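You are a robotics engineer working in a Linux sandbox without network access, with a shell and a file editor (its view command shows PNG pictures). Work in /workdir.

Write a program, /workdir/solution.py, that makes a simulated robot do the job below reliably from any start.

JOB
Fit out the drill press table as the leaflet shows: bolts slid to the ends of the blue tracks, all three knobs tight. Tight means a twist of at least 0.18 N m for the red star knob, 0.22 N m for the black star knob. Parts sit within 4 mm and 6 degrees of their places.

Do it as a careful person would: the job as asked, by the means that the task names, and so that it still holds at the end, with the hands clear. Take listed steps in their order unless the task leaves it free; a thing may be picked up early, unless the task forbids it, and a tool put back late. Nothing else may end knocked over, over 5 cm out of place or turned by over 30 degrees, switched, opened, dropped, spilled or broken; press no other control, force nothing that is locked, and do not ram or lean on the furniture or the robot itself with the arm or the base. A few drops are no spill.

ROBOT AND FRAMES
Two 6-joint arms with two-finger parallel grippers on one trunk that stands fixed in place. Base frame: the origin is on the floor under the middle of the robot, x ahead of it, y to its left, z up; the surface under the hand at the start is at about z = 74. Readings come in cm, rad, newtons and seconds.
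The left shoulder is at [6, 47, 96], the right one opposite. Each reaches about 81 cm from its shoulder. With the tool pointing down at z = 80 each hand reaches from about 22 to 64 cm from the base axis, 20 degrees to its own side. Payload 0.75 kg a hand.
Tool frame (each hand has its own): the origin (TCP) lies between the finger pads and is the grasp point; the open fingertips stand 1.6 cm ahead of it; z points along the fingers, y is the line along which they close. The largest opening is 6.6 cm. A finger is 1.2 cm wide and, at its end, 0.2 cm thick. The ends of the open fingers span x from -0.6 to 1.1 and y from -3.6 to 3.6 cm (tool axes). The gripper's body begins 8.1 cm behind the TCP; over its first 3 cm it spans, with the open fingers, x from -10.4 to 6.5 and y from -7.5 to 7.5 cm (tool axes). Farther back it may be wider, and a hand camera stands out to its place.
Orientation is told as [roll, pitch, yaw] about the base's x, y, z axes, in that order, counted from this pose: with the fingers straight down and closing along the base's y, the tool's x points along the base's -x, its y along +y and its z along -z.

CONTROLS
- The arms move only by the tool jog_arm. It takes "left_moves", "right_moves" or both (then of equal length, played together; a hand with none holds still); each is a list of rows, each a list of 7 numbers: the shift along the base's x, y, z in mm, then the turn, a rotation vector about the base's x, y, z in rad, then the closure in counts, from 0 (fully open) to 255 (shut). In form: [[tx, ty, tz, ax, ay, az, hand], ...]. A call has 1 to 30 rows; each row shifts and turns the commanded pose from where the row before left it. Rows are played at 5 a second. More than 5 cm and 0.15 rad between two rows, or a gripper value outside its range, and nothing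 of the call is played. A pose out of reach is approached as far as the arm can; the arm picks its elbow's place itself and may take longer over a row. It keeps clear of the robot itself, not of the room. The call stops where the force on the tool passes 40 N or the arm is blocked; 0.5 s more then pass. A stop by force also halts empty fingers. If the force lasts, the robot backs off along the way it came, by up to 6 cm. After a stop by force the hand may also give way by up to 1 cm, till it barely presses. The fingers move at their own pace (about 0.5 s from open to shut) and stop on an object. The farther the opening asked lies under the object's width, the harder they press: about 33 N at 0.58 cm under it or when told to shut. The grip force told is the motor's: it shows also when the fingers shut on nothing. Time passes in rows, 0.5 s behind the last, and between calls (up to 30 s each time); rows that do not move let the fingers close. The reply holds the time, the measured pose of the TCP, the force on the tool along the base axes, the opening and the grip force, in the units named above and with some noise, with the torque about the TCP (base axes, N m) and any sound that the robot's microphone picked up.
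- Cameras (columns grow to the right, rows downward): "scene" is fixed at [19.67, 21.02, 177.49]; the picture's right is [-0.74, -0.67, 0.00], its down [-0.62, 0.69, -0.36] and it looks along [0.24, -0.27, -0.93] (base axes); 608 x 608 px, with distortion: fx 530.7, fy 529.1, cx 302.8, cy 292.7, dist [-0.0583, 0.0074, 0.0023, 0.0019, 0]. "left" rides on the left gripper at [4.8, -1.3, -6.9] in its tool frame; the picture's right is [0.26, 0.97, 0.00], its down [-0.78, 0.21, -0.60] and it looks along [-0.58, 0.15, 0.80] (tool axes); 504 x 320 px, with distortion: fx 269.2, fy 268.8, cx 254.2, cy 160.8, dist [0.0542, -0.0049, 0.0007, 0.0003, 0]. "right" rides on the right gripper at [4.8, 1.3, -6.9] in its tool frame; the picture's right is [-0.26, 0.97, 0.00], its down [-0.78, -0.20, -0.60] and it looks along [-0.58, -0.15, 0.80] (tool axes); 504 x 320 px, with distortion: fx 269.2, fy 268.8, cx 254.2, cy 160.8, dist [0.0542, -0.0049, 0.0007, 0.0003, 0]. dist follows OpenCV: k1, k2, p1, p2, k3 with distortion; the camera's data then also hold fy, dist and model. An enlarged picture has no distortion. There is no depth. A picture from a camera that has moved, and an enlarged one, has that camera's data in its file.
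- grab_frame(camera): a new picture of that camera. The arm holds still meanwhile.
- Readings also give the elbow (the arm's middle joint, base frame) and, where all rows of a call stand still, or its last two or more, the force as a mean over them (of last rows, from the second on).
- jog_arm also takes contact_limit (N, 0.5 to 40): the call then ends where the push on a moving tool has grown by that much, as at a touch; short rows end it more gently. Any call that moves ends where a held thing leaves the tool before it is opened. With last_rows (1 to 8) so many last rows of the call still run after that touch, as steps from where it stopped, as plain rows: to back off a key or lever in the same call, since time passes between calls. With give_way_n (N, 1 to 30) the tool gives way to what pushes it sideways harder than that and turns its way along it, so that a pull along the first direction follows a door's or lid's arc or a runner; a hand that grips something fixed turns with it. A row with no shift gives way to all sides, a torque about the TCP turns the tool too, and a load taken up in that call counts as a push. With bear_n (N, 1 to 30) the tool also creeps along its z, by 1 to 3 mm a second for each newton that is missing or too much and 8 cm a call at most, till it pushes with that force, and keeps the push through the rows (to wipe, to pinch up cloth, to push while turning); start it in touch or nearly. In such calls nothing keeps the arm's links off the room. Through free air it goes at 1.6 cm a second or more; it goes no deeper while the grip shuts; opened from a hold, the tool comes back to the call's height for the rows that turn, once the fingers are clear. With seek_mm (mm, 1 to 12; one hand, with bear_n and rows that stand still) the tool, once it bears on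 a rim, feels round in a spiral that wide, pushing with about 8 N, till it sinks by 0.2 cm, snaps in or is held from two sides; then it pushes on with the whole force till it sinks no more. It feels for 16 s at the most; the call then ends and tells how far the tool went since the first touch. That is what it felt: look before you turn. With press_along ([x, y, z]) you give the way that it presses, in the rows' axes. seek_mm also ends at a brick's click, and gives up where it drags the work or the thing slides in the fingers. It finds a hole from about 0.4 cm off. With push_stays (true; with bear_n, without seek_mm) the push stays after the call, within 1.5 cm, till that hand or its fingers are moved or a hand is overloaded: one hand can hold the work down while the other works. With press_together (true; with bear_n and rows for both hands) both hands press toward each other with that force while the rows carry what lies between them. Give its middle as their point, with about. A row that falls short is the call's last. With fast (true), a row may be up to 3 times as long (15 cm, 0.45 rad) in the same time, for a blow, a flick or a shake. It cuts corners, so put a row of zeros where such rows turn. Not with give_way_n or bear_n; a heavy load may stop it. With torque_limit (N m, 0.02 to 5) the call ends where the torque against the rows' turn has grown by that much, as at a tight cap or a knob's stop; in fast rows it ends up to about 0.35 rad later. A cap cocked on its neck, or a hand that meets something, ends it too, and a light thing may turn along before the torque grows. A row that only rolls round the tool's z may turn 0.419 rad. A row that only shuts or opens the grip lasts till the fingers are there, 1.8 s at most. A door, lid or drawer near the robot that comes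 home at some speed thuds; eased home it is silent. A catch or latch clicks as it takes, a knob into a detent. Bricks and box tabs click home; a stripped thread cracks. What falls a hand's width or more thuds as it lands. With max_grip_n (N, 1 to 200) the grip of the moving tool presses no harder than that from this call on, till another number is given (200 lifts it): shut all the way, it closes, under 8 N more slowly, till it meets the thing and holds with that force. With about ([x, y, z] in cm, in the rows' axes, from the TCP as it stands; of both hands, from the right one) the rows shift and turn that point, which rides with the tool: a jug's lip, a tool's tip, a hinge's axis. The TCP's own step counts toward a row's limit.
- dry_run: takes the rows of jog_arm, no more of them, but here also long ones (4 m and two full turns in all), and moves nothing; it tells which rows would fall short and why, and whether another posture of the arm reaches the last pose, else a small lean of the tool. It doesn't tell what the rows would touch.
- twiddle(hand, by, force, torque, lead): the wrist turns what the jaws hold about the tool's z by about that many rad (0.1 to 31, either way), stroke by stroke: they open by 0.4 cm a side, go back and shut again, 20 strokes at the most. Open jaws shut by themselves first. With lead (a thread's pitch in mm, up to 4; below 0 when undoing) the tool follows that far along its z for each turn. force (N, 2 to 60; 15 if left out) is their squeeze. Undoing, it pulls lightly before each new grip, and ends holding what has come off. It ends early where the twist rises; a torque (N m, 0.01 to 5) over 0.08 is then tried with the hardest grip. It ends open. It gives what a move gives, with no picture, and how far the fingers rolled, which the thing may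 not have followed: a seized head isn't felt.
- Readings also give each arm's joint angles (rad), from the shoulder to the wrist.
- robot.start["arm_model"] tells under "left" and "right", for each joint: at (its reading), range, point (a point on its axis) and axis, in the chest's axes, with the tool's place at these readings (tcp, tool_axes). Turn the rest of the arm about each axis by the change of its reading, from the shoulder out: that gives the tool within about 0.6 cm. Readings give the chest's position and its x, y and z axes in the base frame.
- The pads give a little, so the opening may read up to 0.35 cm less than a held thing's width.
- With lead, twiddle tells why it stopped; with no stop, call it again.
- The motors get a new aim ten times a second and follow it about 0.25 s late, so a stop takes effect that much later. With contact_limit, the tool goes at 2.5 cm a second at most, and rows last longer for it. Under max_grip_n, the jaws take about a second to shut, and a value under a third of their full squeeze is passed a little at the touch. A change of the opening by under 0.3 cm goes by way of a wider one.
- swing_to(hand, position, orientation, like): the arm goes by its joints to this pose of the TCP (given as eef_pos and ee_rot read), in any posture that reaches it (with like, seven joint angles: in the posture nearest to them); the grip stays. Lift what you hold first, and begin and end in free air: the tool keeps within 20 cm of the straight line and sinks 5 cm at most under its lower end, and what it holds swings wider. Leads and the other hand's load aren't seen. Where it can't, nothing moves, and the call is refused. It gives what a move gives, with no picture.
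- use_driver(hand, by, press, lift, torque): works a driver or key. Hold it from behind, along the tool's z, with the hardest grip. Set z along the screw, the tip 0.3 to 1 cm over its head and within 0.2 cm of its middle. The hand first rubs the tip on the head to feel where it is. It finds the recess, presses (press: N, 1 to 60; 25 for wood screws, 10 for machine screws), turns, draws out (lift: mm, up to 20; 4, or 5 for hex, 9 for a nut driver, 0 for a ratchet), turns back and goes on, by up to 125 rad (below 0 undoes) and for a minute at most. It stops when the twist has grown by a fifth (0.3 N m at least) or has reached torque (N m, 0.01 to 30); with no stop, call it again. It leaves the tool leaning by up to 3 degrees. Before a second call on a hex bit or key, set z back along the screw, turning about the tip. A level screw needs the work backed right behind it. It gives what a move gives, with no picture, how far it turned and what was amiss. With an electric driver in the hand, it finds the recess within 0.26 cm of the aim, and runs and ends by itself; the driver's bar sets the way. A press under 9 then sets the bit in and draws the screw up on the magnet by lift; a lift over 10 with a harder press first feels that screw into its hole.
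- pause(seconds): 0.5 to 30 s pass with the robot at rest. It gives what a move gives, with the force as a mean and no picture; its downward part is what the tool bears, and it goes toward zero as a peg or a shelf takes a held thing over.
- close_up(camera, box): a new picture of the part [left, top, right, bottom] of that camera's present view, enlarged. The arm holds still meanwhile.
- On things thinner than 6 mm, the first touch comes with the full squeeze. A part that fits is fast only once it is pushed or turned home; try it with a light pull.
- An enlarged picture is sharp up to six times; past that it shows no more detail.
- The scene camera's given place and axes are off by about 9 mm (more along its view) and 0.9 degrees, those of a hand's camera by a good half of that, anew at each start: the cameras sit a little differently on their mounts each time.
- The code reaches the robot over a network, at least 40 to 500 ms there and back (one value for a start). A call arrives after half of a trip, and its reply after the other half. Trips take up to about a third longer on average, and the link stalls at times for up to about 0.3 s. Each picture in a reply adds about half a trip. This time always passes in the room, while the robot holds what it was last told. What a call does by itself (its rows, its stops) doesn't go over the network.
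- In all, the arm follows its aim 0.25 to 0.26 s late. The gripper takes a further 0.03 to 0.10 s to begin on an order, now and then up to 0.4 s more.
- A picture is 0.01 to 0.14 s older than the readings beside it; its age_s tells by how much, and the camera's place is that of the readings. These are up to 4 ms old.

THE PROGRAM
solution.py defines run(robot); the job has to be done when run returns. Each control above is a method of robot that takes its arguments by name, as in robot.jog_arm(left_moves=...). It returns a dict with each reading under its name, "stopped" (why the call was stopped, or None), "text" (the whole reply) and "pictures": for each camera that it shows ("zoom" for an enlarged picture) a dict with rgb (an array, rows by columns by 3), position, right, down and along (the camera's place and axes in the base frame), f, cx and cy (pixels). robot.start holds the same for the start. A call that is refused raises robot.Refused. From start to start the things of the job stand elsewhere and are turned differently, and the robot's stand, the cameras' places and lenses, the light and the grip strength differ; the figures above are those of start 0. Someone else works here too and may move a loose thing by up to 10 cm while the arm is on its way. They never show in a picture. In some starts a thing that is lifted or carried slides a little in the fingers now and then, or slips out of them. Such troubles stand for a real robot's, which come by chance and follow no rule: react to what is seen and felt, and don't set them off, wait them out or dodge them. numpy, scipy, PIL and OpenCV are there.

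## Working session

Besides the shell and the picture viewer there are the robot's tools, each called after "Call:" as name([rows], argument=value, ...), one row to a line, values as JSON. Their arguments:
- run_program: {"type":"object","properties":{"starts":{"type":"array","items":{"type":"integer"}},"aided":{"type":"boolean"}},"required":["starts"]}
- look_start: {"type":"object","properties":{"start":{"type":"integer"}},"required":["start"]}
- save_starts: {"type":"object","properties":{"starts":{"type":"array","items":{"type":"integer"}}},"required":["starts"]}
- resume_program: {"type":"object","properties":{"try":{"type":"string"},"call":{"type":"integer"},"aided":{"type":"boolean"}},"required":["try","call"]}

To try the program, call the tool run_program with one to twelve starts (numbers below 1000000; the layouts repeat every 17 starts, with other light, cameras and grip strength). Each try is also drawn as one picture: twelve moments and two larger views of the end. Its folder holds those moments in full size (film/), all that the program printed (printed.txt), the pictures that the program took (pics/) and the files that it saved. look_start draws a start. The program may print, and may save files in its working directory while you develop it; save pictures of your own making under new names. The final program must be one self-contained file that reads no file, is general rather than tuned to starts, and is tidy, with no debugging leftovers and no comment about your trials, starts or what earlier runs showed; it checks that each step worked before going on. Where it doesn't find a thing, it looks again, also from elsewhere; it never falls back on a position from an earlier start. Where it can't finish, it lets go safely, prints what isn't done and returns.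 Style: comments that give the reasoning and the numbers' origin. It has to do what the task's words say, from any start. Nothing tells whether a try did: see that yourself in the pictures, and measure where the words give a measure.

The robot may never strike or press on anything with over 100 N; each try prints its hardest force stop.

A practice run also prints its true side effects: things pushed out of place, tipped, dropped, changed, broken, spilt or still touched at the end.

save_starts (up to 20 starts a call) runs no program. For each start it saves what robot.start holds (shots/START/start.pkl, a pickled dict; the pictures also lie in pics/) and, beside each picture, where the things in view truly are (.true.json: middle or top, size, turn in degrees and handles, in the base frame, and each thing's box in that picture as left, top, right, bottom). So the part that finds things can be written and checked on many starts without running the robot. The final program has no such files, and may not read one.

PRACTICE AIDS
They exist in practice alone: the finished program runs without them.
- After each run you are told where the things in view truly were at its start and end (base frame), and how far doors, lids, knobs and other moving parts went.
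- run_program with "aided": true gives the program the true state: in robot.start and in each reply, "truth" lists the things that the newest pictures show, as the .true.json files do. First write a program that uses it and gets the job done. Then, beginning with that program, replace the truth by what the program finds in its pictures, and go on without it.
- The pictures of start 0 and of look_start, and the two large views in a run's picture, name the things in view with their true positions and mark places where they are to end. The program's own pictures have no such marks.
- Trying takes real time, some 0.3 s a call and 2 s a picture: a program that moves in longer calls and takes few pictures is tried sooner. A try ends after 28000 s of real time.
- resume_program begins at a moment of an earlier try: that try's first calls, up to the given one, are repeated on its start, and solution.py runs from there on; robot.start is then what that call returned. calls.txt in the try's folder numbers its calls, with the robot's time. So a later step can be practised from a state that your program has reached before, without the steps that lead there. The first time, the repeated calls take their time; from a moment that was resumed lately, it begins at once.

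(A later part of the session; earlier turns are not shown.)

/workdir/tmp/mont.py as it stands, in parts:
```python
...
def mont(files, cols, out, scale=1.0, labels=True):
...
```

```bash
cd /workdir; cat src/h_cell.py src/dev.py src/exp8.py
```

```text
# ---------------------------------------------------------------- the work place

# Spreads of a pose: along and about its own x, y and z.
RESTING = np.array([1, 1, 0.005, 0.0005, 0.0005, 0.15])  # per cm; it lies flat on its support
SEATED = np.array([0.15, 0.15, 0.1, 0.015, 0.015, 0.03])
LEANS = np.radians([0, 10, 18, 25, 31, 36])


class Part(Thing):
    """A thing that is carried, and the ways in which the fingers may hold it.

    The pads close on it over width, at height above its foot, bite cm behind
    the fingertips and side cm to the camera's side of the TCP.
    """

    def __init__(self, belief, name, shape, width, height, bite, headings, side=0.3,
                 opening=OPENING, upright=False):
        super().__init__(belief, name, shape)
        self.width, self.opening, self.upright = width, opening, upright
        self.pad, self.middle = np.array([side, 0, TIP - bite]), height * UP
        self.grips = np.array([pointing(self.middle, heading, lean) @ shift(*-self.pad)
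                               for heading in np.radians(headings) for lean in LEANS])
        self.turns = np.array([level(0, 0, 0, a) for a in np.arange(0, 6.2, shape.period)])


class Cell:
    """The robot and the things on its bench: looking, finding and moving about."""

    def __init__(self, robot):
        self.robot, self.belief = robot, Belief()
        self.arms = [Arm(robot, self.belief, side) for side in ("left", "right")]
        self.view = Picture(robot.start["pictures"]["scene"], None)
        self.camera = Frame(self.belief, self.view.read, [0.9, 0.9, 1.5, 0.016, 0.016, 0.016])
        self.things, self.outline = [], None

    def add(self, kind, *details, **more):
        self.things.append(kind(self.belief, *details, **more))
        return self.things[-1]

    # ---- looking

    def picture(self, point=None, size=None):
        """From the scene camera, like Arm.picture."""
        if point is None:
            return Picture(self.robot.grab_frame(camera="scene")["pictures"]["scene"], self.camera)
        return Picture(enlarge(self.robot, "scene", self.view,
                               apply(inv(self.camera.pose()), point), size), self.camera)

    def fit(self, picture, thing, least=0.45):
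        """Align a thing; True if it is there, False if not, None if it is out of view."""
        share = align(picture, thing, self.things + [f for a in self.arms for f in a.fingers], least)
        return None if share is None else bool(share >= least)

    def calibrate(self, arm):
        """Find the camera's mount from where the fingers show, open and nearly shut."""
        found = 0
        for gap in (OPENING, 2.5):
            arm.grip(gap)
            picture = arm.picture() if gap == OPENING else arm.picture(
                apply(arm.pose(), TIP / 2 * UP), 4.5)
            found += sum(bool(self.fit(picture, finger, 0.6)) for finger in arm.fingers * 2)
        arm.grip(OPENING)
        return found >= 5

    def confirm(self, eye, picture, thing, T, support=None):
        """Check by its edges that the thing lies at T, either way round."""
        belief, radius = self.belief, thing.shape.radius
        if radius * picture.f[0] < 30 * norm(T[:3, 3] - picture.camera.pose()[:3, 3]):
            picture = eye.picture(apply(T, thing.shape.high[2] / 2 * UP), 2 * radius + 6)
        scenery = self.things + [f for a in self.arms for f in a.fingers]
        before = belief.x.copy(), belief.P.copy(), thing.base, thing.parent, thing.known
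        near = thing.known and norm(T[:3, 3] - thing.pose()[:3, 3]) < 2.5 * thing.doubt(
            picture.camera) and abs(wrap(yaw_of(T) - yaw_of(thing.pose()), np.pi)) < 0.2
        tried = [(0.5, before)]
        for flip in (0, np.pi) if thing.shape.period > 4 else (0,):
            X = T @ level(0, 0, 0, flip)
            if not near or abs(wrap(yaw_of(X) - yaw_of(thing.pose()), thing.shape.period)) > 1:
                thing.put(inv(support.pose()) @ X if support else X, 4 * RESTING, support)
            sight(picture, thing, X)
            share = align(picture, thing, scenery, 0.0) or 0.0
            tried.append((share, (belief.x, belief.P, thing.base, thing.parent, True)))
            belief.x, belief.P = before[0].copy(), before[1].copy()
            thing.base, thing.parent, thing.known = before[2:]
        share, best = max(tried, key=lambda entry: entry[0])
        belief.x, belief.P, thing.base, thing.parent, thing.known = best
        return best is not before

    def search(self, eye, picture, things):
        """Look for these things all over a picture. Returns those that are still missing."""
        survey, missing = Survey(picture), []
        for thing in things:
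            twins = [t.pose()[:2, 3] for t in self.things
                     if t is not thing and t.known and t.shape is thing.shape]
            if not any(self.confirm(eye, picture, thing, T)
                       for T in survey.candidates(thing.shape)
                       if all(norm(T[:2, 3] - twin) > 3 for twin in twins)):
                missing.append(thing)
        if eye is self and self.outline is None:
            self.outline = [apply(inv(self.camera.pose()), p) for p in survey.bench()]
        return missing

    def find(self, things, needed=True):
        """Search from the scene camera, then with each hand over its half of the bench."""
        for arm in self.arms:
            self.park(arm)
        things = self.search(self, self.picture(), things)
        for arm, (out, swing) in itertools.product(
                self.arms, ((30, 0.2), (30, 0.9), (46, 0.8), (46, 0.3), (42, -0.2))):
            if things and needed:
                heading = -swing * np.sign(arm.chain.shoulder[1])
                place = apply(level(*arm.chain.shoulder[:2], BENCH + 24, heading), (out, 0, 0))
                self.travel(arm, pointing(place, heading, -0.15))
                things = self.search(arm, arm.picture(), things)
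        if things and needed:
            raise Failed(f"the {things[0].name} is not to be seen")

    def spot(self, arm, thing, picture):
        """Fit a thing that lies free. Someone may have moved it: then it is searched for."""
        thing.loosen(0.15 * RESTING)
        if thing.doubt(arm.camera) < 1.2 and self.fit(picture, thing, 0.55):
            return
        thing.loosen(0.7 * RESTING)
        if thing.doubt(arm.camera) < 1.5 and self.fit(picture, thing, 0.55):
            return
        if self.search(arm, picture, [thing]):
            thing.known = False
            raise Failed(f"the {thing.name} is not where it was")

    def visit(self, arm, thing):
        """Look at a thing from above, with the whole of it in view."""
        place = thing.pose()[:3, 3]
        heading = np.arctan2(*(place - arm.chain.shoulder)[1::-1])
        self.travel(arm, arm.drawn_in(pointing(place, heading, 0) @ shift(8, 0, -20)))
        self.spot(arm, thing, arm.picture())

    # ---- moving about

    def obstacles(self, *skipped):
        return np.concatenate([apply(t.pose(), t.shape.top) for t in self.things
                               if t.known and t not in skipped] + [np.zeros((0, 3))])

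    @staticmethod
    def clearance(T, gap, points, load=None):
        """The room around the hand at T. The fingers, placed by sight, need 7 mm less."""
        points = apply(inv(T), points[norm(points - T[:3, 3]) < 30])
        room = [solid.distance(points) for solid in HAND]
        room += [solid.distance(points - (0, side * gap / 2, 0)) + 0.7
                 for side in (-1, 1) for solid in FINGERS[side].solids]
        if load:
            room.append(load.shape.hull.distance(apply(inv(load.local()), points)))
        return min(*room, apply(T, HAND[0].corners)[:, 2].min() - BENCH)

    def park(self, arm):
        """Fold an arm at its own side, out of the way and out of the scene camera's view."""
        if not arm.parked:
            heading = 0.9 * np.sign(arm.chain.shoulder[1])
            place = apply(level(*arm.chain.shoulder[:2], BENCH + 26, heading), (26, 0, 0))
            if arm.parked is None:
                arm.swing(arm.joints_for(pointing(place, heading, 0)))
            else:
                self.travel(arm, pointing(place, heading, 0), alone=False)
            arm.parked = True

    def travel(self, arm, T, alone=True):
        """Go up, over and down to T, no higher than is needed to stay clear."""
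        for other in self.arms:
            if alone and other is not arm:
                self.park(other)
        arm.parked, points, load = False, self.obstacles(arm.held), arm.held
        hull = apply(load.local(), load.shape.hull.corners) if load else np.array([TIP * UP])
        for attempt in range(3):
            start = arm.pose()
            hang = max(-(hull @ X[2, :3]).min() for X in (start, T))
            # Loose parts stand up to 6 cm high, also where they are not known to be.
            for height, inward in itertools.product((7.5, 11, 15, 21), (0, 0.3, 0.6)):
                up, over = (arm.drawn_in(shift(z=max(0, BENCH + height + hang - X[2, 3])) @ X)
                            for X in (start, T))
                a, b = arm.joints_for(up), arm.joints_for(over)
                share = np.linspace(0, 1, int(abs(b - a).max() / 0.06) + 2)[:, None]
                across = a + (b - a) * share + np.sin(np.pi * share) * inward * np.array(
                    [0, -1, 1.3, 0, -0.3, 0])
                poses = [arm.pose(q=q) for q in across]
                if all(self.clearance(X, arm.gap, points, load) > min(
                        2.5, 0.9 + 0.3 * min(norm(X[:3, 3] - Y[:3, 3]) for Y in (up, over)))
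                       and apply(X, hull)[:, 2].min() > BENCH + 6.5 for X in poses):
                    break
            else:
                raise Failed("there is no clear way for the hand")
            if arm.follow(arm.line(up) + list(across[2::2]) + [b] + arm.line(T, over)):
                arm.learn()
                return
        raise Failed("the arm is blocked on its way")

# ================================================================ development only
import ctypes, os, pickle, sys, threading, time, traceback
np.set_printoptions(precision=2, suppress=True, linewidth=200)
LIMIT = 1500; TRUTH = {}
class Dev:
    n = 0; log = []; truth = {}; pics = 0; t0 = 0; t = 0; k = 0
    def __init__(s, robot):
        s.r = robot; s.start = robot.start; s.Refused = robot.Refused; s.keep('start', {}, robot.start)
    def keep(s, name, kw, r):
        d = {k: v for k, v in r.items() if k not in ('pictures', 'text')}
        if r.get('stopped') or name not in ('jog_arm', 'grab_frame', 'close_up', 'start', 'swing_to'):
            print('   #%d %s %s' % (Dev.n, name, ' | '.join(l for l in r['text'].split('\n') if not l.startswith(('left_', 'right_', 'chest', 't:')) and 'joints allow' not in l)))
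        else:
            for l in r['text'].split('\n'):
                if 'sound' in l or 'heard' in l: print('   #%d %s' % (Dev.n, l))
        Dev.t = r.get('t', Dev.t); Dev.log.append((name, kw, d))
        if r.get('truth'):
            Dev.truth = r['truth']
            for t in r['truth']: TRUTH[t['name'], tuple(t['centre'])] = t
    def __getattr__(s, name):
        def call(**kw):
            if time.time() - Dev.t0 > LIMIT: raise KeyboardInterrupt('watchdog')
            Dev.n += 1; Dev.pics += name in ('grab_frame', 'close_up')
            r = getattr(s.r, name)(**kw); s.keep(name, kw, r); return r
        return call
def say(*a): print('[%d t%.0f r%.0f]' % (Dev.n, Dev.t, time.time() - Dev.t0), *a, flush=True)
def true_of(name):
    return [(t['centre'], t['yaw'], t['tilt']) for t in Dev.truth if name in t['name']]
def overlay(picture, thing, others, label):
    back = inv(picture.camera.pose())
    scene = [(t.shape, back @ t.pose(), t.pose()[2, :3]) for t in {thing, *others} if t.known]
    e = Edges(picture, thing.shape, back @ thing.pose(), scene)
    if not hasattr(picture, 'vis'):
        picture.vis = np.ascontiguousarray(np.clip(picture.rgb[..., ::-1], 0, 255).astype(np.uint8)); Dev.k += 1; picture.tag = '%04d_%d' % (Dev.n, Dev.k % 10); picture.line = 0
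    if len(e.points):
        e.scan(3); off, ok = e.pick(np.zeros(len(e.points)), 1.5)
        for q, o in zip(e.pixels, ok): cv2.circle(picture.vis, tuple(np.rint(q * 16).astype(int).tolist()), 14, (0, 255, 0) if o else (255, 0, 255), -1, cv2.LINE_AA, 4)
    picture.line += 1
    cv2.putText(picture.vis, label, (3, picture.vis.shape[0] + 8 - 13 * picture.line), 0, 0.42, (0, 255, 255), 1)
    cv2.imwrite('o%s.jpg' % picture.tag, picture.vis, [1, 88])
_align = align
def align(picture, thing, others, *a, **k):
    r = _align(picture, thing, others, *a, **k)
    if r is not None and not os.environ.get('MOCK'): overlay(picture, thing, others, '%s %.2f' % (thing.name, r))
    return r
def guarded(main):
    def run(robot):
        Dev.t0 = time.time(); me = threading.get_ident(); done = threading.Event()
        def dog():
            last = -1
            while not done.wait(120):
                if Dev.n == last or time.time() - Dev.t0 > LIMIT + 60:
                    print('WATCHDOG', flush=True)
                    ctypes.pythonapi.PyThreadState_SetAsyncExc(ctypes.c_ulong(me), ctypes.py_object(KeyboardInterrupt))
                    if not done.wait(60): os._exit(3)
                last = Dev.n
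        threading.Thread(target=dog, daemon=True).start()
        try: main(Dev(robot))
        except BaseException: print(traceback.format_exc()[-1500:])
        finally:
            done.set(); say('end; pictures', Dev.pics, 'cpu %.0f' % time.process_time()); pickle.dump(Dev.log, open('log.pkl', 'wb'))
    return run
def run(robot):
    c = Cell(robot)
    names = [('table', TABLE), ('board', BOARD), ('fence', FENCE), ('insert', INSERT), ('block', STOP_BLOCK), ('black', BLACK_KNOB), ('black', BLACK_KNOB), ('red', RED_KNOB)]
    T = [c.add(Thing, *n) for n in names]; leaf = c.add(Thing, 'leaflet', LEAFLET)
    for a in c.arms: c.park(a)
    for a in c.arms: say('calibrated', c.calibrate(a), c.belief.x[a.camera.own] * 10)
    c.find([leaf], False); say('leaflet', leaf.known and (leaf.pose()[:3, 3], np.degrees(yaw_of(leaf.pose()))))
    c.find(T)
    def report():
        out = []
        for t in T:
            P = t.pose(); tr = [x for x in TRUTH.values() if t.name in x['name'] and 'leaf' not in x['name']]
            if not tr: continue
            x = min(tr, key=lambda x: norm(P[:2, 3] - x['centre'][:2]))
            out.append('%s %.1f/%.0f' % (t.name[:3], norm(P[:2, 3] - x['centre'][:2]), np.degrees(wrap(yaw_of(P) - np.radians(x['yaw']), t.shape.period))))
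        say(*out)
    report()
    c.visit(c.arms[0], T[0]); report()
    c.visit(c.arms[1], T[1]); report()
    say('outline x', min(apply(c.camera.pose(), c.outline)[:, 0]))
    R = c.arms[1]; X = pointing((43, -8, 88), 0.8, 0.25); c.travel(R, X); rng = np.random.default_rng(0); out = []
    for k in range(16):
        X = shift(*rng.normal(size=3) * 0.25) @ X; n = Dev.n
        ok = R.settle(X, tolerance=0.05, tries=12); out.append('%d%s' % (Dev.n - n, '' if ok else '!%.1f' % (10 * abs(R.miss(X, (0, 0, TIP))[:3]).max())))
    say('servo', *out, R.lead * 1e3)
```

Call:
run_program(starts=[7,9,1,15,2], aided=true)

```text
start 7: the program ran to its end; ended at 218 s after 160 calls; force stops 0; side effects: none; picture: runs/008_start7/film.png
truly, at the start (base frame, cm): drill press table middle [53.5, 0.0, 75.2], turned -91.0 degrees; square insert middle [56.0, 41.4, 74.7], turned 128.0 degrees; cherry fence middle [46.3, 20.2, 76.8], turned -170.0 degrees; stop block middle [63.9, 32.2, 75.9], turned 177.0 degrees; track bolt middle [54.0, -21.5, 77.2], turned -72.0 degrees; wide washer middle [57.1, -31.0, 76.3], turned -72.0 degrees; track bolt middle [55.5, -26.2, 77.2], turned -72.0 degrees; wide washer middle [58.6, -35.7, 76.3], turned -72.0 degrees; red star knob middle [40.5, -17.9, 75.1], turned -91.0 degrees; black star knob middle [42.1, -35.0, 75.1], turned -133.0 degrees; black star knob middle [30.6, -30.0, 75.1], turned 142.0 degrees; hardware board middle [56.3, -28.6, 75.1], turned -72.0 degrees
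truly, at the end (base frame, cm): drill press table middle [53.5, 0.0, 75.2], turned -91.0 degrees; square insert middle [56.0, 41.4, 74.7], turned 128.0 degrees; cherry fence middle [46.3, 20.2, 76.8], turned -170.0 degrees; stop block middle [63.9, 32.2, 75.9], turned 177.0 degrees; track bolt middle [54.0, -21.5, 77.2], turned -72.0 degrees; wide washer middle [57.1, -31.0, 76.3], turned -72.0 degrees; track bolt middle [55.5, -26.2, 77.2], turned -72.0 degrees; wide washer middle [58.6, -35.7, 76.3], turned -72.0 degrees; red star knob middle [40.5, -17.9, 75.1], turned -91.0 degrees; black star knob middle [42.1, -35.0, 75.1], turned -133.0 degrees; black star knob middle [30.6, -30.0, 75.1], turned 142.0 degrees; hardware board middle [56.3, -28.6, 75.1], turned -72.0 degrees; fence leaflet middle [79.2, -8.4, 87.3], turned -89.0 degrees
[7 t12 r9] calibrated True [ 6.25  0.82  4.61 -0.    0.04  0.04]
[12 t18 r17] calibrated True [-4.29 -0.    8.05  0.01 -0.01  0.06]
[13 t18 r28] leaflet (array([81.95, -9.55, 74.  ]), np.float64(-89.03158804159361))
[61 t80 r139] tab 1.9/-1 boa 2.0/-0 fen 1.8/-0 ins 1.9/0 blo 2.0/-0 bla 1.8/0 bla 1.3/1 red 1.8/0
[65 t94 r152] tab 0.9/-4 boa 1.5/-0 fen 1.3/-0 ins 1.4/0 blo 1.5/-0 bla 1.4/0 bla 1.3/1 red 1.3/0
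[69 t112 r165] tab 0.9/-4 boa 0.9/-9 fen 1.1/-1 ins 1.2/-0 blo 1.3/-0 bla 1.1/-0 bla 1.5/-9 red 1.0/-0
[69 t112 r165] outline x 23.22222345710243
[160 t218 r226] servo 8 7 6 3 5 4 12 4 1 1 9!0.6 2 11 12!0.7 3 2 [[ -0.18 -44.02 -23.58  -3.35   1.53  -0.79]
 [  5.64   0.2   -5.85   1.82  10.62  11.98]]
[160 t218 r226] end; pictures 47 cpu 45

start 9: the program ran to its end; ended at 317 s after 195 calls; force stops 0; side effects: none; picture: runs/008_start9/film.png
truly, at the start (base frame, cm): drill press table middle [45.0, 3.9, 75.2], turned 58.0 degrees; square insert middle [32.8, 25.8, 74.7], turned 72.0 degrees; cherry fence middle [53.4, 27.5, 76.8], turned -5.0 degrees; stop block middle [55.0, 41.9, 75.9], turned 5.0 degrees; track bolt middle [55.9, -18.5, 77.2], turned -91.0 degrees; wide washer middle [55.6, -28.5, 76.3], turned -91.0 degrees; track bolt middle [55.8, -23.5, 77.2], turned -91.0 degrees; wide washer middle [55.5, -33.5, 76.3], turned -91.0 degrees; red star knob middle [39.0, -27.3, 75.1], turned -67.0 degrees; black star knob middle [45.9, -29.6, 75.1], turned -5.0 degrees; black star knob middle [44.3, -39.9, 75.1], turned 148.0 degrees; hardware board middle [55.7, -26.0, 75.1], turned -91.0 degrees
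truly, at the end (base frame, cm): drill press table middle [45.0, 3.9, 75.2], turned 58.0 degrees; square insert middle [32.8, 25.8, 74.7], turned 72.0 degrees; cherry fence middle [53.4, 27.5, 76.8], turned -5.0 degrees; stop block middle [55.0, 41.9, 75.9], turned 5.0 degrees; track bolt middle [55.9, -18.5, 77.2], turned -91.0 degrees; wide washer middle [55.6, -28.5, 76.3], turned -91.0 degrees; track bolt middle [55.8, -23.5, 77.2], turned -91.0 degrees; wide washer middle [55.5, -33.5, 76.3], turned -91.0 degrees; red star knob middle [39.0, -27.3, 75.1], turned -67.0 degrees; black star knob middle [45.9, -29.6, 75.1], turned -5.0 degrees; black star knob middle [44.3, -39.9, 75.1], turned 148.0 degrees; hardware board middle [55.7, -26.0, 75.1], turned -91.0 degrees; fence leaflet middle [76.5, -8.0, 87.3], turned -80.0 degrees
[7 t14 r12] calibrated True [ 3.51  1.9  -1.83  0.03  0.04  0.01]
[12 t22 r22] calibrated True [-2.68  2.3  -3.99  0.    0.01  0.07]
[13 t22 r35] leaflet False
[100 t164 r248] tab 0.5/-0 boa 0.4/-1 fen 2.0/0 ins 0.6/-0 blo 1.9/0 bla 52.3/-14 bla 2.9/-3 red 2.2/-4
[104 t179 r258] tab 0.7/0 boa 0.7/-0 fen 2.0/0 ins 0.7/-0 blo 1.9/0 bla 52.2/-14 bla 2.9/-3 red 2.2/-4
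[108 t194 r269] tab 1.5/1 boa 2.7/-10 fen 2.0/0 ins 1.2/1 blo 1.9/0 bla 53.0/-13 bla 3.2/-9 red 1.5/-9
[108 t194 r269] outline x 25.81897118994275
[195 t317 r336] servo 1 4 8 3 11 2 5 3 2 4 12!0.9 3 12!0.7 12!1.3 2 2 [[ -2.23 -40.64 -15.29  -0.8    0.51  -0.64]
 [  3.75  -4.35  -3.94   4.58   4.18   7.48]]
[195 t317 r336] end; pictures 86 cpu 88

start 1: the program ran to its end; ended at 152 s after 107 calls; force stops 0; side effects: none; picture: runs/008_start1/film.png
truly, at the start (base frame, cm): drill press table middle [45.1, 10.4, 75.2], turned 169.0 degrees; square insert middle [53.1, 28.5, 74.7], turned 107.0 degrees; cherry fence middle [38.7, 37.9, 76.8], turned -86.0 degrees; stop block middle [54.7, 37.3, 75.9], turned 148.0 degrees; track bolt middle [48.4, -19.2, 77.2], turned -88.0 degrees; wide washer middle [48.8, -29.2, 76.3], turned -88.0 degrees; track bolt middle [48.6, -24.2, 77.2], turned -88.0 degrees; wide washer middle [48.9, -34.2, 76.3], turned -88.0 degrees; red star knob middle [61.7, -34.3, 75.1], turned 94.0 degrees; black star knob middle [29.5, -15.7, 75.1], turned -152.0 degrees; black star knob middle [37.6, -17.5, 75.1], turned -134.0 degrees; hardware board middle [48.7, -26.7, 75.1], turned -88.0 degrees
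truly, at the end (base frame, cm): drill press table middle [45.1, 10.4, 75.2], turned 169.0 degrees; square insert middle [53.1, 28.5, 74.7], turned 107.0 degrees; cherry fence middle [38.7, 37.9, 76.8], turned -86.0 degrees; stop block middle [54.7, 37.3, 75.9], turned 148.0 degrees; track bolt middle [48.4, -19.2, 77.2], turned -88.0 degrees; wide washer middle [48.8, -29.2, 76.3], turned -88.0 degrees; track bolt middle [48.6, -24.2, 77.2], turned -88.0 degrees; wide washer middle [48.9, -34.2, 76.3], turned -88.0 degrees; red star knob middle [61.7, -34.3, 75.1], turned 94.0 degrees; black star knob middle [29.5, -15.7, 75.1], turned -152.0 degrees; black star knob middle [37.6, -17.5, 75.1], turned -134.0 degrees; hardware board middle [48.7, -26.7, 75.1], turned -88.0 degrees; fence leaflet middle [77.8, 0.0, 87.3], turned -90.0 degrees
[7 t12 r10] calibrated True [-11.32   0.08  -1.98   0.01  -0.04  -0.02]
[12 t18 r18] calibrated True [ -1.54  -0.01 -14.48   0.05   0.02   0.05]
[13 t18 r30] leaflet False
[20 t18 r71] tab 1.2/0 boa 1.1/0 fen 1.3/0 ins 1.1/-1 blo 1.2/-0 bla 1.2/0 bla 1.1/-0 red 1.1/0
[22 t42 r80] tab 0.6/1 boa 0.6/-0 fen 0.9/0 ins 0.7/-1 blo 0.8/-0 bla 0.7/0 bla 0.7/-1 red 0.5/-0
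[25 t58 r94] tab 0.4/1 boa 0.1/2 fen 0.6/0 ins 0.5/-1 blo 0.5/-0 bla 0.4/0 bla 0.4/-1 red 0.3/-0
[25 t58 r94] outline x 25.81710001263686
[107 t152 r148] servo 5 5 8 2 1 3 7 4 4 7!0.5 4!0.5 12!1.4 6 8 2 3 [[ -2.2  -41.   -17.59  -1.1   -2.94  -3.52]
 [  1.07  -3.89  -6.39   4.62   8.09   2.54]]
[107 t152 r148] end; pictures 14 cpu 30

start 15: the program ran to its end; ended at 208 s after 171 calls; force stops 0; side effects: none; picture: runs/008_start15/film.png
truly, at the start (base frame, cm): drill press table middle [51.4, -2.2, 75.2], turned -47.0 degrees; square insert middle [33.9, 40.5, 74.7], turned -90.0 degrees; cherry fence middle [54.9, 22.5, 76.8], turned 167.0 degrees; stop block middle [48.4, 38.5, 75.9], turned 125.0 degrees; track bolt middle [57.7, -24.9, 77.2], turned -99.0 degrees; wide washer middle [56.2, -34.8, 76.3], turned -99.0 degrees; track bolt middle [57.0, -29.8, 77.2], turned -99.0 degrees; wide washer middle [55.5, -39.7, 76.3], turned -99.0 degrees; red star knob middle [44.5, -24.2, 75.1], turned 177.0 degrees; black star knob middle [65.8, -49.6, 75.1], turned -145.0 degrees; black star knob middle [47.1, -44.3, 75.1], turned 81.0 degrees; hardware board middle [56.6, -32.3, 75.1], turned -99.0 degrees
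truly, at the end (base frame, cm): drill press table middle [51.4, -2.2, 75.2], turned -47.0 degrees; square insert middle [33.9, 40.5, 74.7], turned -90.0 degrees; cherry fence middle [54.9, 22.5, 76.8], turned 167.0 degrees; stop block middle [48.4, 38.5, 75.9], turned 125.0 degrees; track bolt middle [57.7, -24.9, 77.2], turned -99.0 degrees; wide washer middle [56.2, -34.8, 76.3], turned -99.0 degrees; track bolt middle [57.0, -29.8, 77.2], turned -99.0 degrees; wide washer middle [55.5, -39.7, 76.3], turned -99.0 degrees; red star knob middle [44.5, -24.2, 75.1], turned 177.0 degrees; black star knob middle [65.8, -49.6, 75.1], turned -145.0 degrees; black star knob middle [47.1, -44.3, 75.1], turned 81.0 degrees; hardware board middle [56.6, -32.3, 75.1], turned -99.0 degrees; fence leaflet middle [81.7, -4.4, 87.3], turned -87.0 degrees
[7 t12 r10] calibrated True [0.61 0.72 2.56 0.01 0.05 0.06]
[12 t18 r17] calibrated True [-3.69 -2.43  4.65  0.02 -0.04 -0.1 ]
[13 t18 r29] leaflet False
[98 t102 r186] tab 1.3/-0 boa 1.4/0 fen 1.3/-1 ins 1.2/-0 blo 1.3/-0 bla 4.1/-4 bla 5.5/-12 red 1.4/-0
[102 t116 r200] tab 0.3/1 boa 0.8/0 fen 0.6/-0 ins 0.6/0 blo 0.5/-0 bla 4.1/-4 bla 5.5/-12 red 0.8/0
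[106 t134 r213] tab 0.3/1 boa 3.4/7 fen 0.6/-0 ins 0.6/0 blo 0.5/-0 bla 5.9/5 bla 6.6/-3 red 0.8/0
[106 t134 r213] outline x 25.614543101686294
[171 t208 r256] servo 8 3 3 3 2 2 2!0.5 3 1 4 12!0.7 4 1 2 5 9 [[ -1.49 -44.97 -14.06  -0.91  -0.15  -1.03]
 [  2.23  -4.04  -1.87   3.06   4.16   3.41]]
[171 t208 r256] end; pictures 82 cpu 60

start 2: the program ran to its end; ended at 268 s after 207 calls; force stops 0; side effects: none; picture: runs/008_start2/film.png
truly, at the start (base frame, cm): drill press table middle [49.2, 22.6, 75.2], turned 100.0 degrees; square insert middle [60.9, 50.2, 74.7], turned 161.0 degrees; cherry fence middle [40.9, 59.8, 76.8], turned -109.0 degrees; stop block middle [30.0, 32.7, 75.9], turned 53.0 degrees; track bolt middle [42.4, -3.6, 77.2], turned -110.0 degrees; wide washer middle [39.0, -13.0, 76.3], turned -110.0 degrees; track bolt middle [40.7, -8.3, 77.2], turned -110.0 degrees; wide washer middle [37.3, -17.7, 76.3], turned -110.0 degrees; red star knob middle [26.6, -28.7, 75.1], turned -161.0 degrees; black star knob middle [33.3, 6.1, 75.1], turned -82.0 degrees; black star knob middle [53.9, -6.4, 75.1], turned 71.0 degrees; hardware board middle [39.8, -10.7, 75.1], turned -110.0 degrees
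truly, at the end (base frame, cm): drill press table middle [49.2, 22.6, 75.2], turned 100.0 degrees; square insert middle [60.9, 50.2, 74.7], turned 161.0 degrees; cherry fence middle [40.9, 59.8, 76.8], turned -109.0 degrees; stop block middle [30.0, 32.7, 75.9], turned 53.0 degrees; track bolt middle [42.4, -3.6, 77.2], turned -110.0 degrees; wide washer middle [39.0, -13.0, 76.3], turned -110.0 degrees; track bolt middle [40.7, -8.3, 77.2], turned -110.0 degrees; wide washer middle [37.3, -17.7, 76.3], turned -110.0 degrees; red star knob middle [26.6, -28.7, 75.1], turned -161.0 degrees; black star knob middle [33.3, 6.1, 75.1], turned -82.0 degrees; black star knob middle [53.9, -6.4, 75.1], turned 71.0 degrees; hardware board middle [39.8, -10.7, 75.1], turned -110.0 degrees; fence leaflet middle [76.5, 7.3, 87.3], turned -90.0 degrees
[7 t11 r9] calibrated True [ 0.13 -0.72  1.28  0.09 -0.01 -0.  ]
[12 t18 r17] calibrated True [ 5.97 -1.71 -0.99  0.04  0.04  0.03]
[13 t18 r28] leaflet (array([74.33,  6.51, 74.  ]), np.float64(-84.32879634708891))
[96 t121 r239] tab 1.1/-0 boa 1.1/-0 fen 2.6/1 ins 1.0/-0 blo 0.7/-0 bla 3.6/1 bla 76.0/5 red 0.6/-0
[99 t133 r249] tab 1.1/5 boa 1.0/-0 fen 0.9/5 ins 0.8/0 blo 0.7/-0 bla 3.5/6 bla 74.7/9 red 0.6/-0
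[102 t149 r259] tab 1.1/5 boa 0.9/-1 fen 0.9/5 ins 0.8/0 blo 0.6/-0 bla 3.6/6 bla 74.9/9 red 0.9/-1
[102 t149 r259] outline x 19.56219319512461
[207 t268 r332] servo 3 10 2 12!1.3 12!2.1 3!0.6 4 12!0.9 12!1.1 3 2 1 5 10 1 12!1.4 [[ -1.34 -43.49 -12.64  -2.52  -0.79  -1.05]
 [  4.08  -4.13   0.3    5.45   3.99   4.76]]
[207 t268 r332] end; pictures 82 cpu 87
```

```bash
cd /workdir; ls runs/008_start7 | head -80; ls runs/008_start9 | wc -l
```

```text
calls.txt
film
film.png
log.pkl
o0004_1.jpg
o0006_2.jpg
o0009_3.jpg
o0011_4.jpg
o0013_5.jpg
o0014_6.jpg
o0015_7.jpg
o0016_8.jpg
o0017_9.jpg
o0018_0.jpg
o0019_1.jpg
o0020_2.jpg
o0021_3.jpg
o0022_4.jpg
o0025_5.jpg
o0027_6.jpg
o0028_7.jpg
o0032_8.jpg
o0033_9.jpg
o0034_0.jpg
o0039_1.jpg
o0044_2.jpg
o0045_3.jpg
o0049_4.jpg
o0050_5.jpg
o0051_6.jpg
o0056_7.jpg
o0061_8.jpg
o0065_9.jpg
o0069_0.jpg
pics
printed.txt
solution.py
74
```

View /workdir/runs/008_start7/film.png

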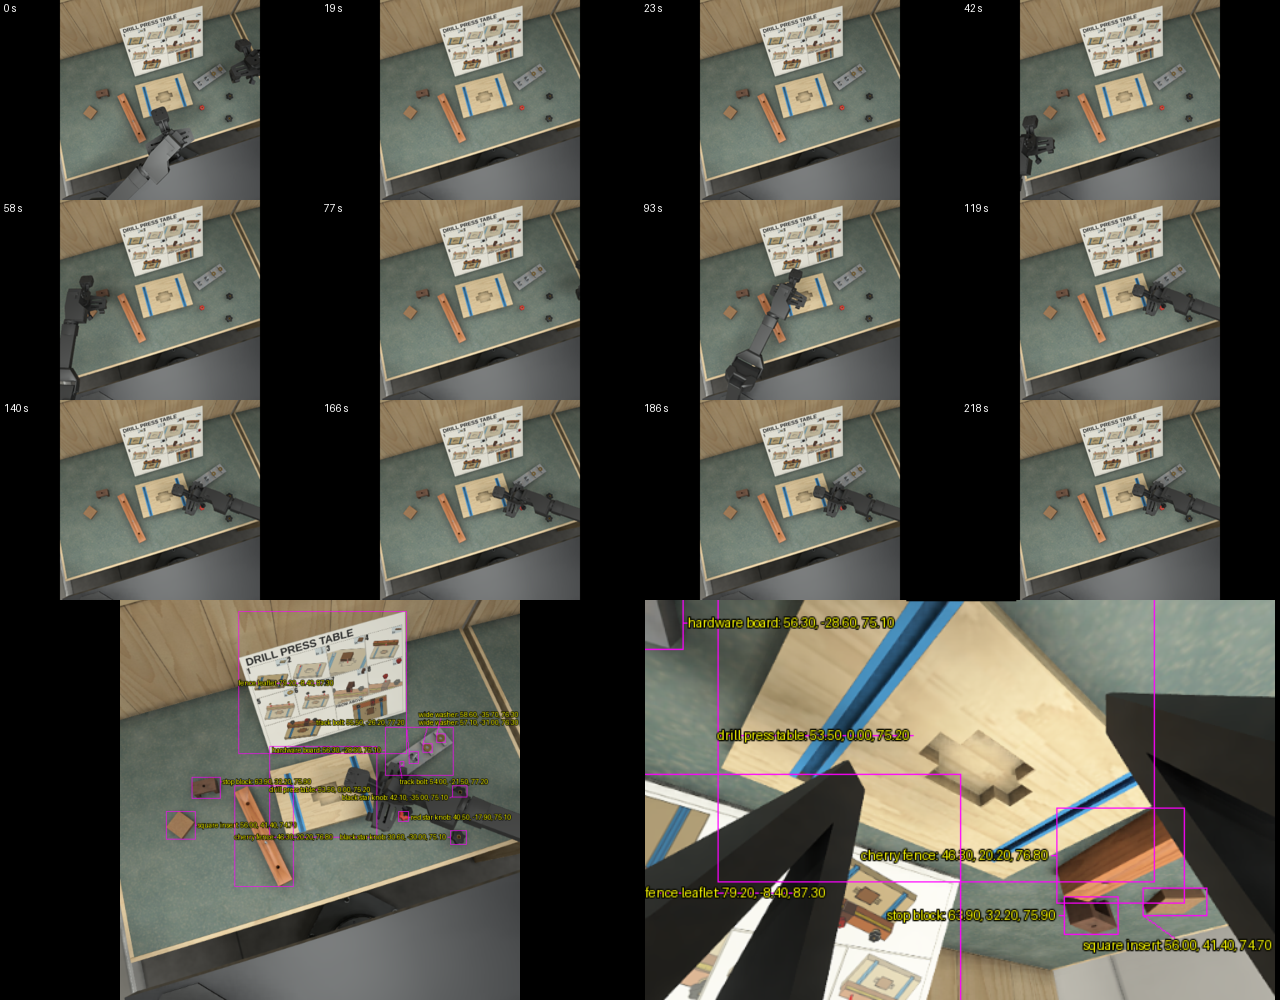

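```bash
cd /workdir; cat tmp/mont.py; python3 tmp/mont.py 4 0.6 tmp/a.png runs/008_start7/o001[3-9]*.jpg runs/008_start7/o002[0-2]*.jpg runs/008_start7/o006*.jpg; python3 tmp/mont.py 5 0.5 tmp/b.png $(ls runs/008_start15/o*.jpg | sed -n 5,24p)
```

```text
import cv2, sys, numpy as np
def mont(files, cols, out, scale=1.0, labels=True):
    ims=[cv2.imread(f) if isinstance(f,str) else f for f in files]
    h=max(i.shape[0] for i in ims); w=max(i.shape[1] for i in ims)
    rows=(len(ims)+cols-1)//cols
    M=np.zeros((rows*h,cols*w,3),np.uint8)
    for k,i in enumerate(ims):
        i=i.copy()
        if labels and isinstance(files[k],str): cv2.putText(i,'/'.join(files[k].split('/')[-3:]).replace('/pics','').replace('.png',''),(3,14),0,0.5,(0,255,255),1)
        M[k//cols*h:k//cols*h+i.shape[0],k%cols*w:k%cols*w+i.shape[1]]=i
    if scale!=1: M=cv2.resize(M,None,fx=scale,fy=scale,interpolation=cv2.INTER_AREA)
    cv2.imwrite(out,M)
if __name__=='__main__':
    mont(sys.argv[4:],int(sys.argv[1]),sys.argv[3],float(sys.argv[2]))
```

View /workdir/tmp/a.png

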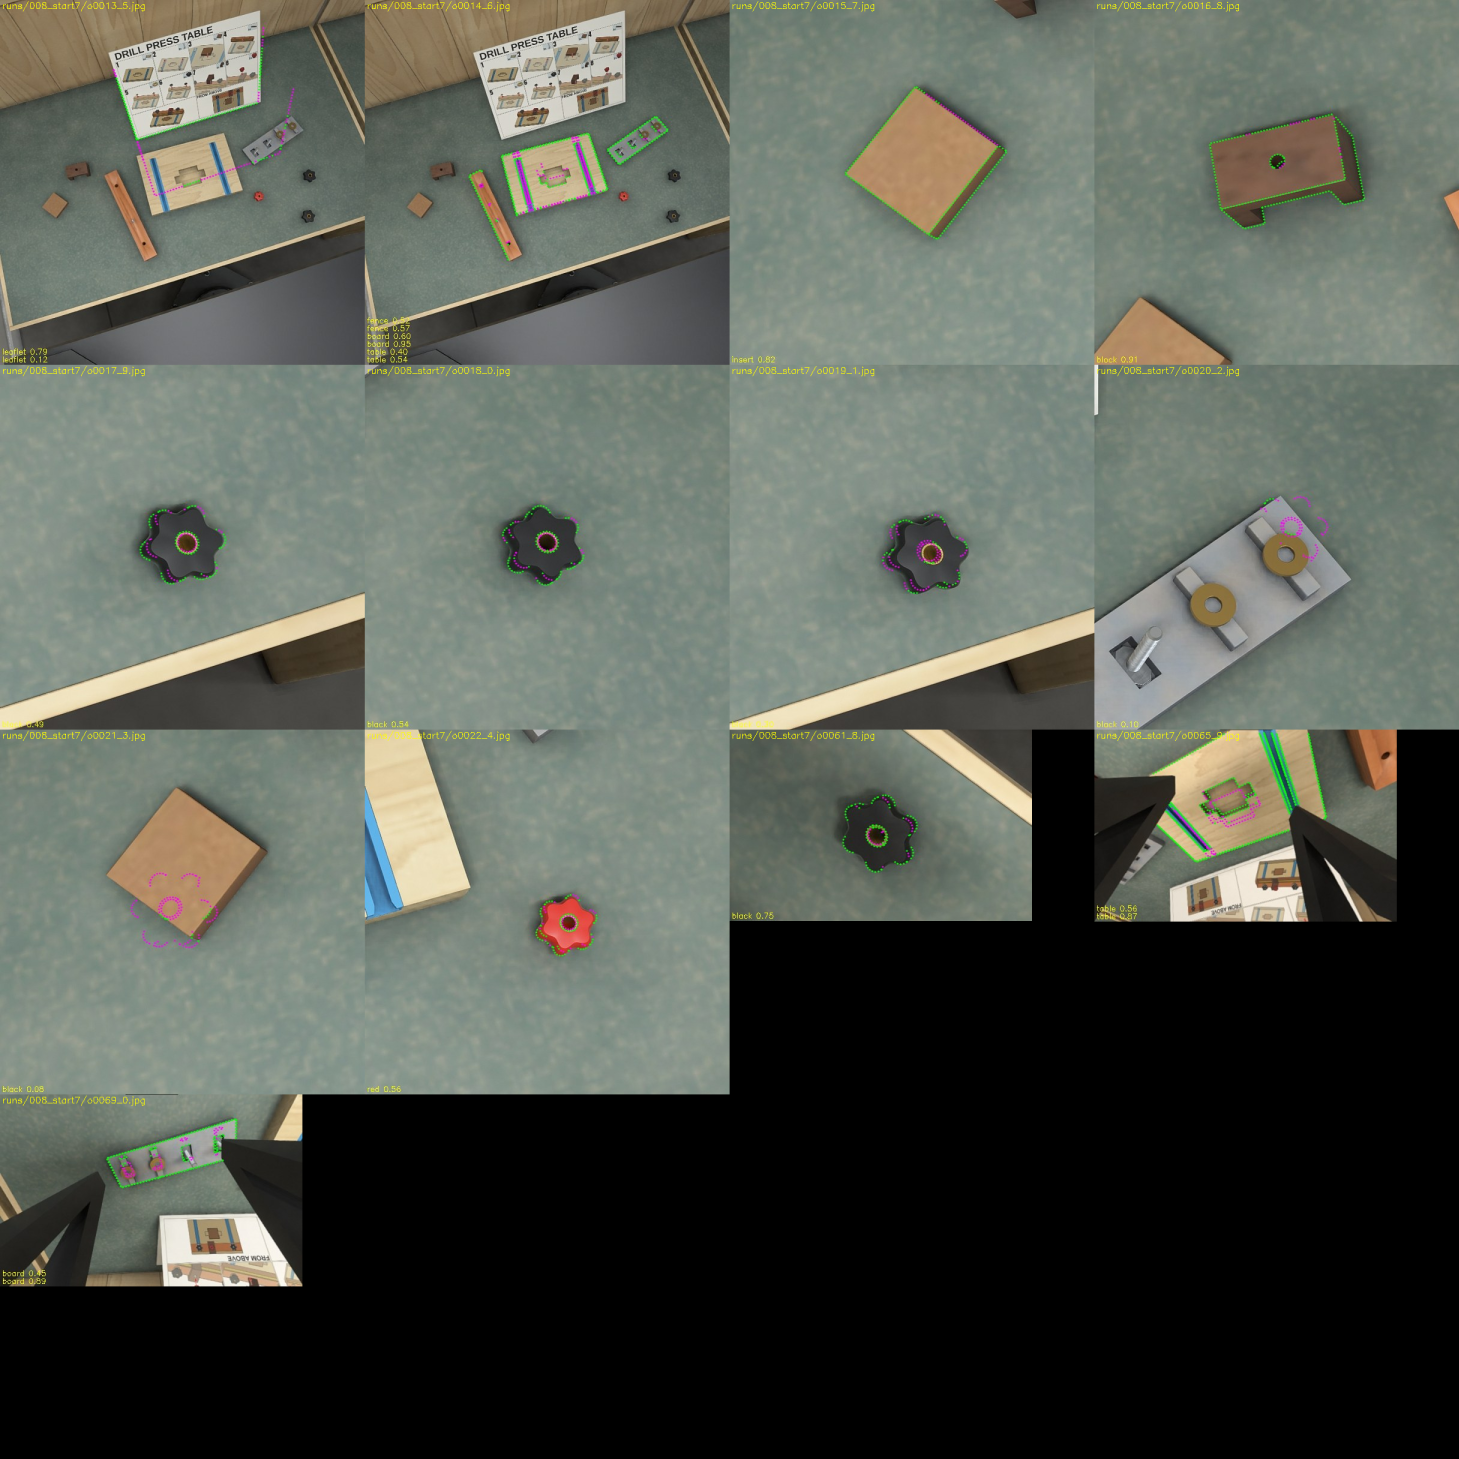

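View /workdir/tmp/b.png

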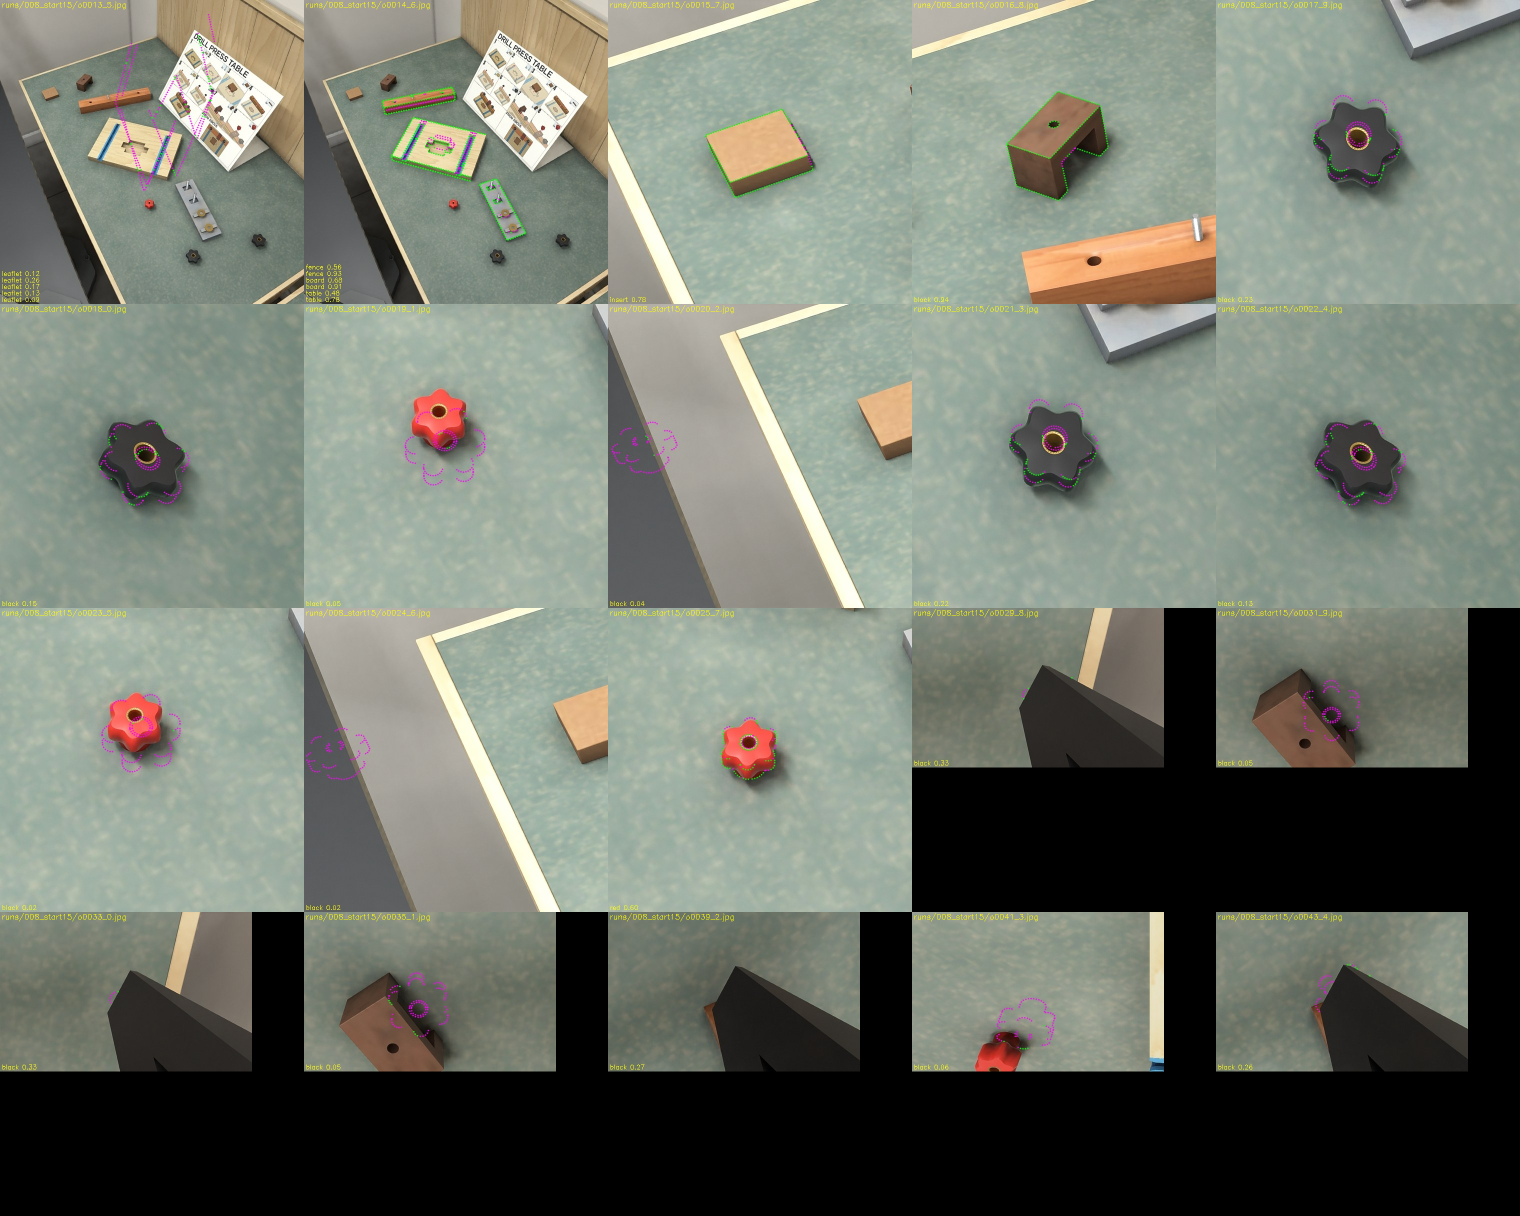

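```bash
cd /workdir; ls runs/008_start15/pics | head -30; cat runs/008_start15/pics/$(ls runs/008_start15/pics | grep json | sed -n 9p); cat tmp/off.py; ls runs/006_start7/pics | grep png | tr '\n' ' '
```

```text
000_left.json
000_left.png
000_right.json
000_right.png
000_scene.json
000_scene.png
005_left.json
005_left.png
007_zoom.json
007_zoom.png
011_right.json
011_right.png
013_zoom.json
013_zoom.png
016_scene.json
016_scene.png
017_scene.json
017_scene.png
018_zoom.json
018_zoom.png
020_zoom.json
020_zoom.png
021_zoom.json
021_zoom.png
022_zoom.json
022_zoom.png
023_zoom.json
023_zoom.png
024_zoom.json
024_zoom.png
{"position": [21.67, -68.98, 163.47], "right": [0.872, -0.4895, 0.0], "down": [-0.3793, -0.6757, -0.6322], "along": [0.3094, 0.5513, -0.7748], "f": 654.8, "cx": 302.8, "cy": 292.7, "fy": 652.8, "dist": [-0.0583, 0.0074, 0.0023, 0.0019, 0], "model": "radial", "age_s": 0.036}from lib import *
import json,glob,pickle
from mont import mont
from scipy.optimize import least_squares
np.set_printoptions(precision=2, suppress=True, linewidth=200)
def load(f,cam=None):
    d=json.load(open(f.replace('.png','.json'))); d['rgb']=cv2.imread(f)[...,::-1]; return Picture(d,cam)
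def show(ims,out='/workdir/tmp/a.png',cols=3,scale=1): mont([np.ascontiguousarray(np.clip(i[...,::-1],0,255).astype(np.uint8)) for i in ims],cols,out,scale)
def wire(pic,shape,T,im=None,col=(0,255,0)):
    im=np.clip(pic.rgb,0,255).astype(np.uint8).copy() if im is None else im
    e=Edges(pic,shape,T,[(shape,T,UP)])
    for q in e.pixels: cv2.circle(im,tuple(np.rint(q*16).astype(int).tolist()),12,col,-1,cv2.LINE_AA,4)
    return im
000_left.png 000_right.png 000_scene.png 002_left.png 005_left.png 006_zoom.png 008_left.png 010_zoom.png 012_left.png 013_zoom.png 017_left.png 018_zoom.png 021_left.png 022_zoom.png 024_left.png 025_zoom.png 028_right.png 029_zoom.png 032_right.png 033_zoom.png 036_right.png 037_zoom.png 040_right.png 041_zoom.png 044_right.png 045_zoom.png 048_right.png 049_zoom.png 052_right.png 053_zoom.png 114_left.png 116_left.png 122_left.png 130_left.png 132_left.png 134_scene.png 136_scene.png 137_left.png 140_scene.png 
```

```bash
cd /workdir; python3 - <<'E'
import cv2,sys
sys.path.insert(0,'tmp')
from mont import mont
fs=['runs/008_start15/pics/%03d_zoom.png'%k for k in (21,22,23)]+['runs/008_start7/pics/%03d_zoom.png'%k for k in (21,22)]
ims=[]
for f in fs:
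    i=cv2.imread(f)
    if i is None: continue
    h,w=i.shape[:2]; i=i[h//2-130:h//2+130,w//2-130:w//2+130]; ims.append(cv2.resize((255*(i/255.)**0.6).astype('uint8'),None,fx=1.9,fy=1.9,interpolation=cv2.INTER_CUBIC))
for k in (41,45,49,53):
    i=cv2.imread('runs/006_start7/pics/%03d_zoom.png'%k); ims.append((255*(i/255.)**0.6).astype('uint8'))
mont(ims,3,'tmp/a.png')
E
```

```text
(no output)
```

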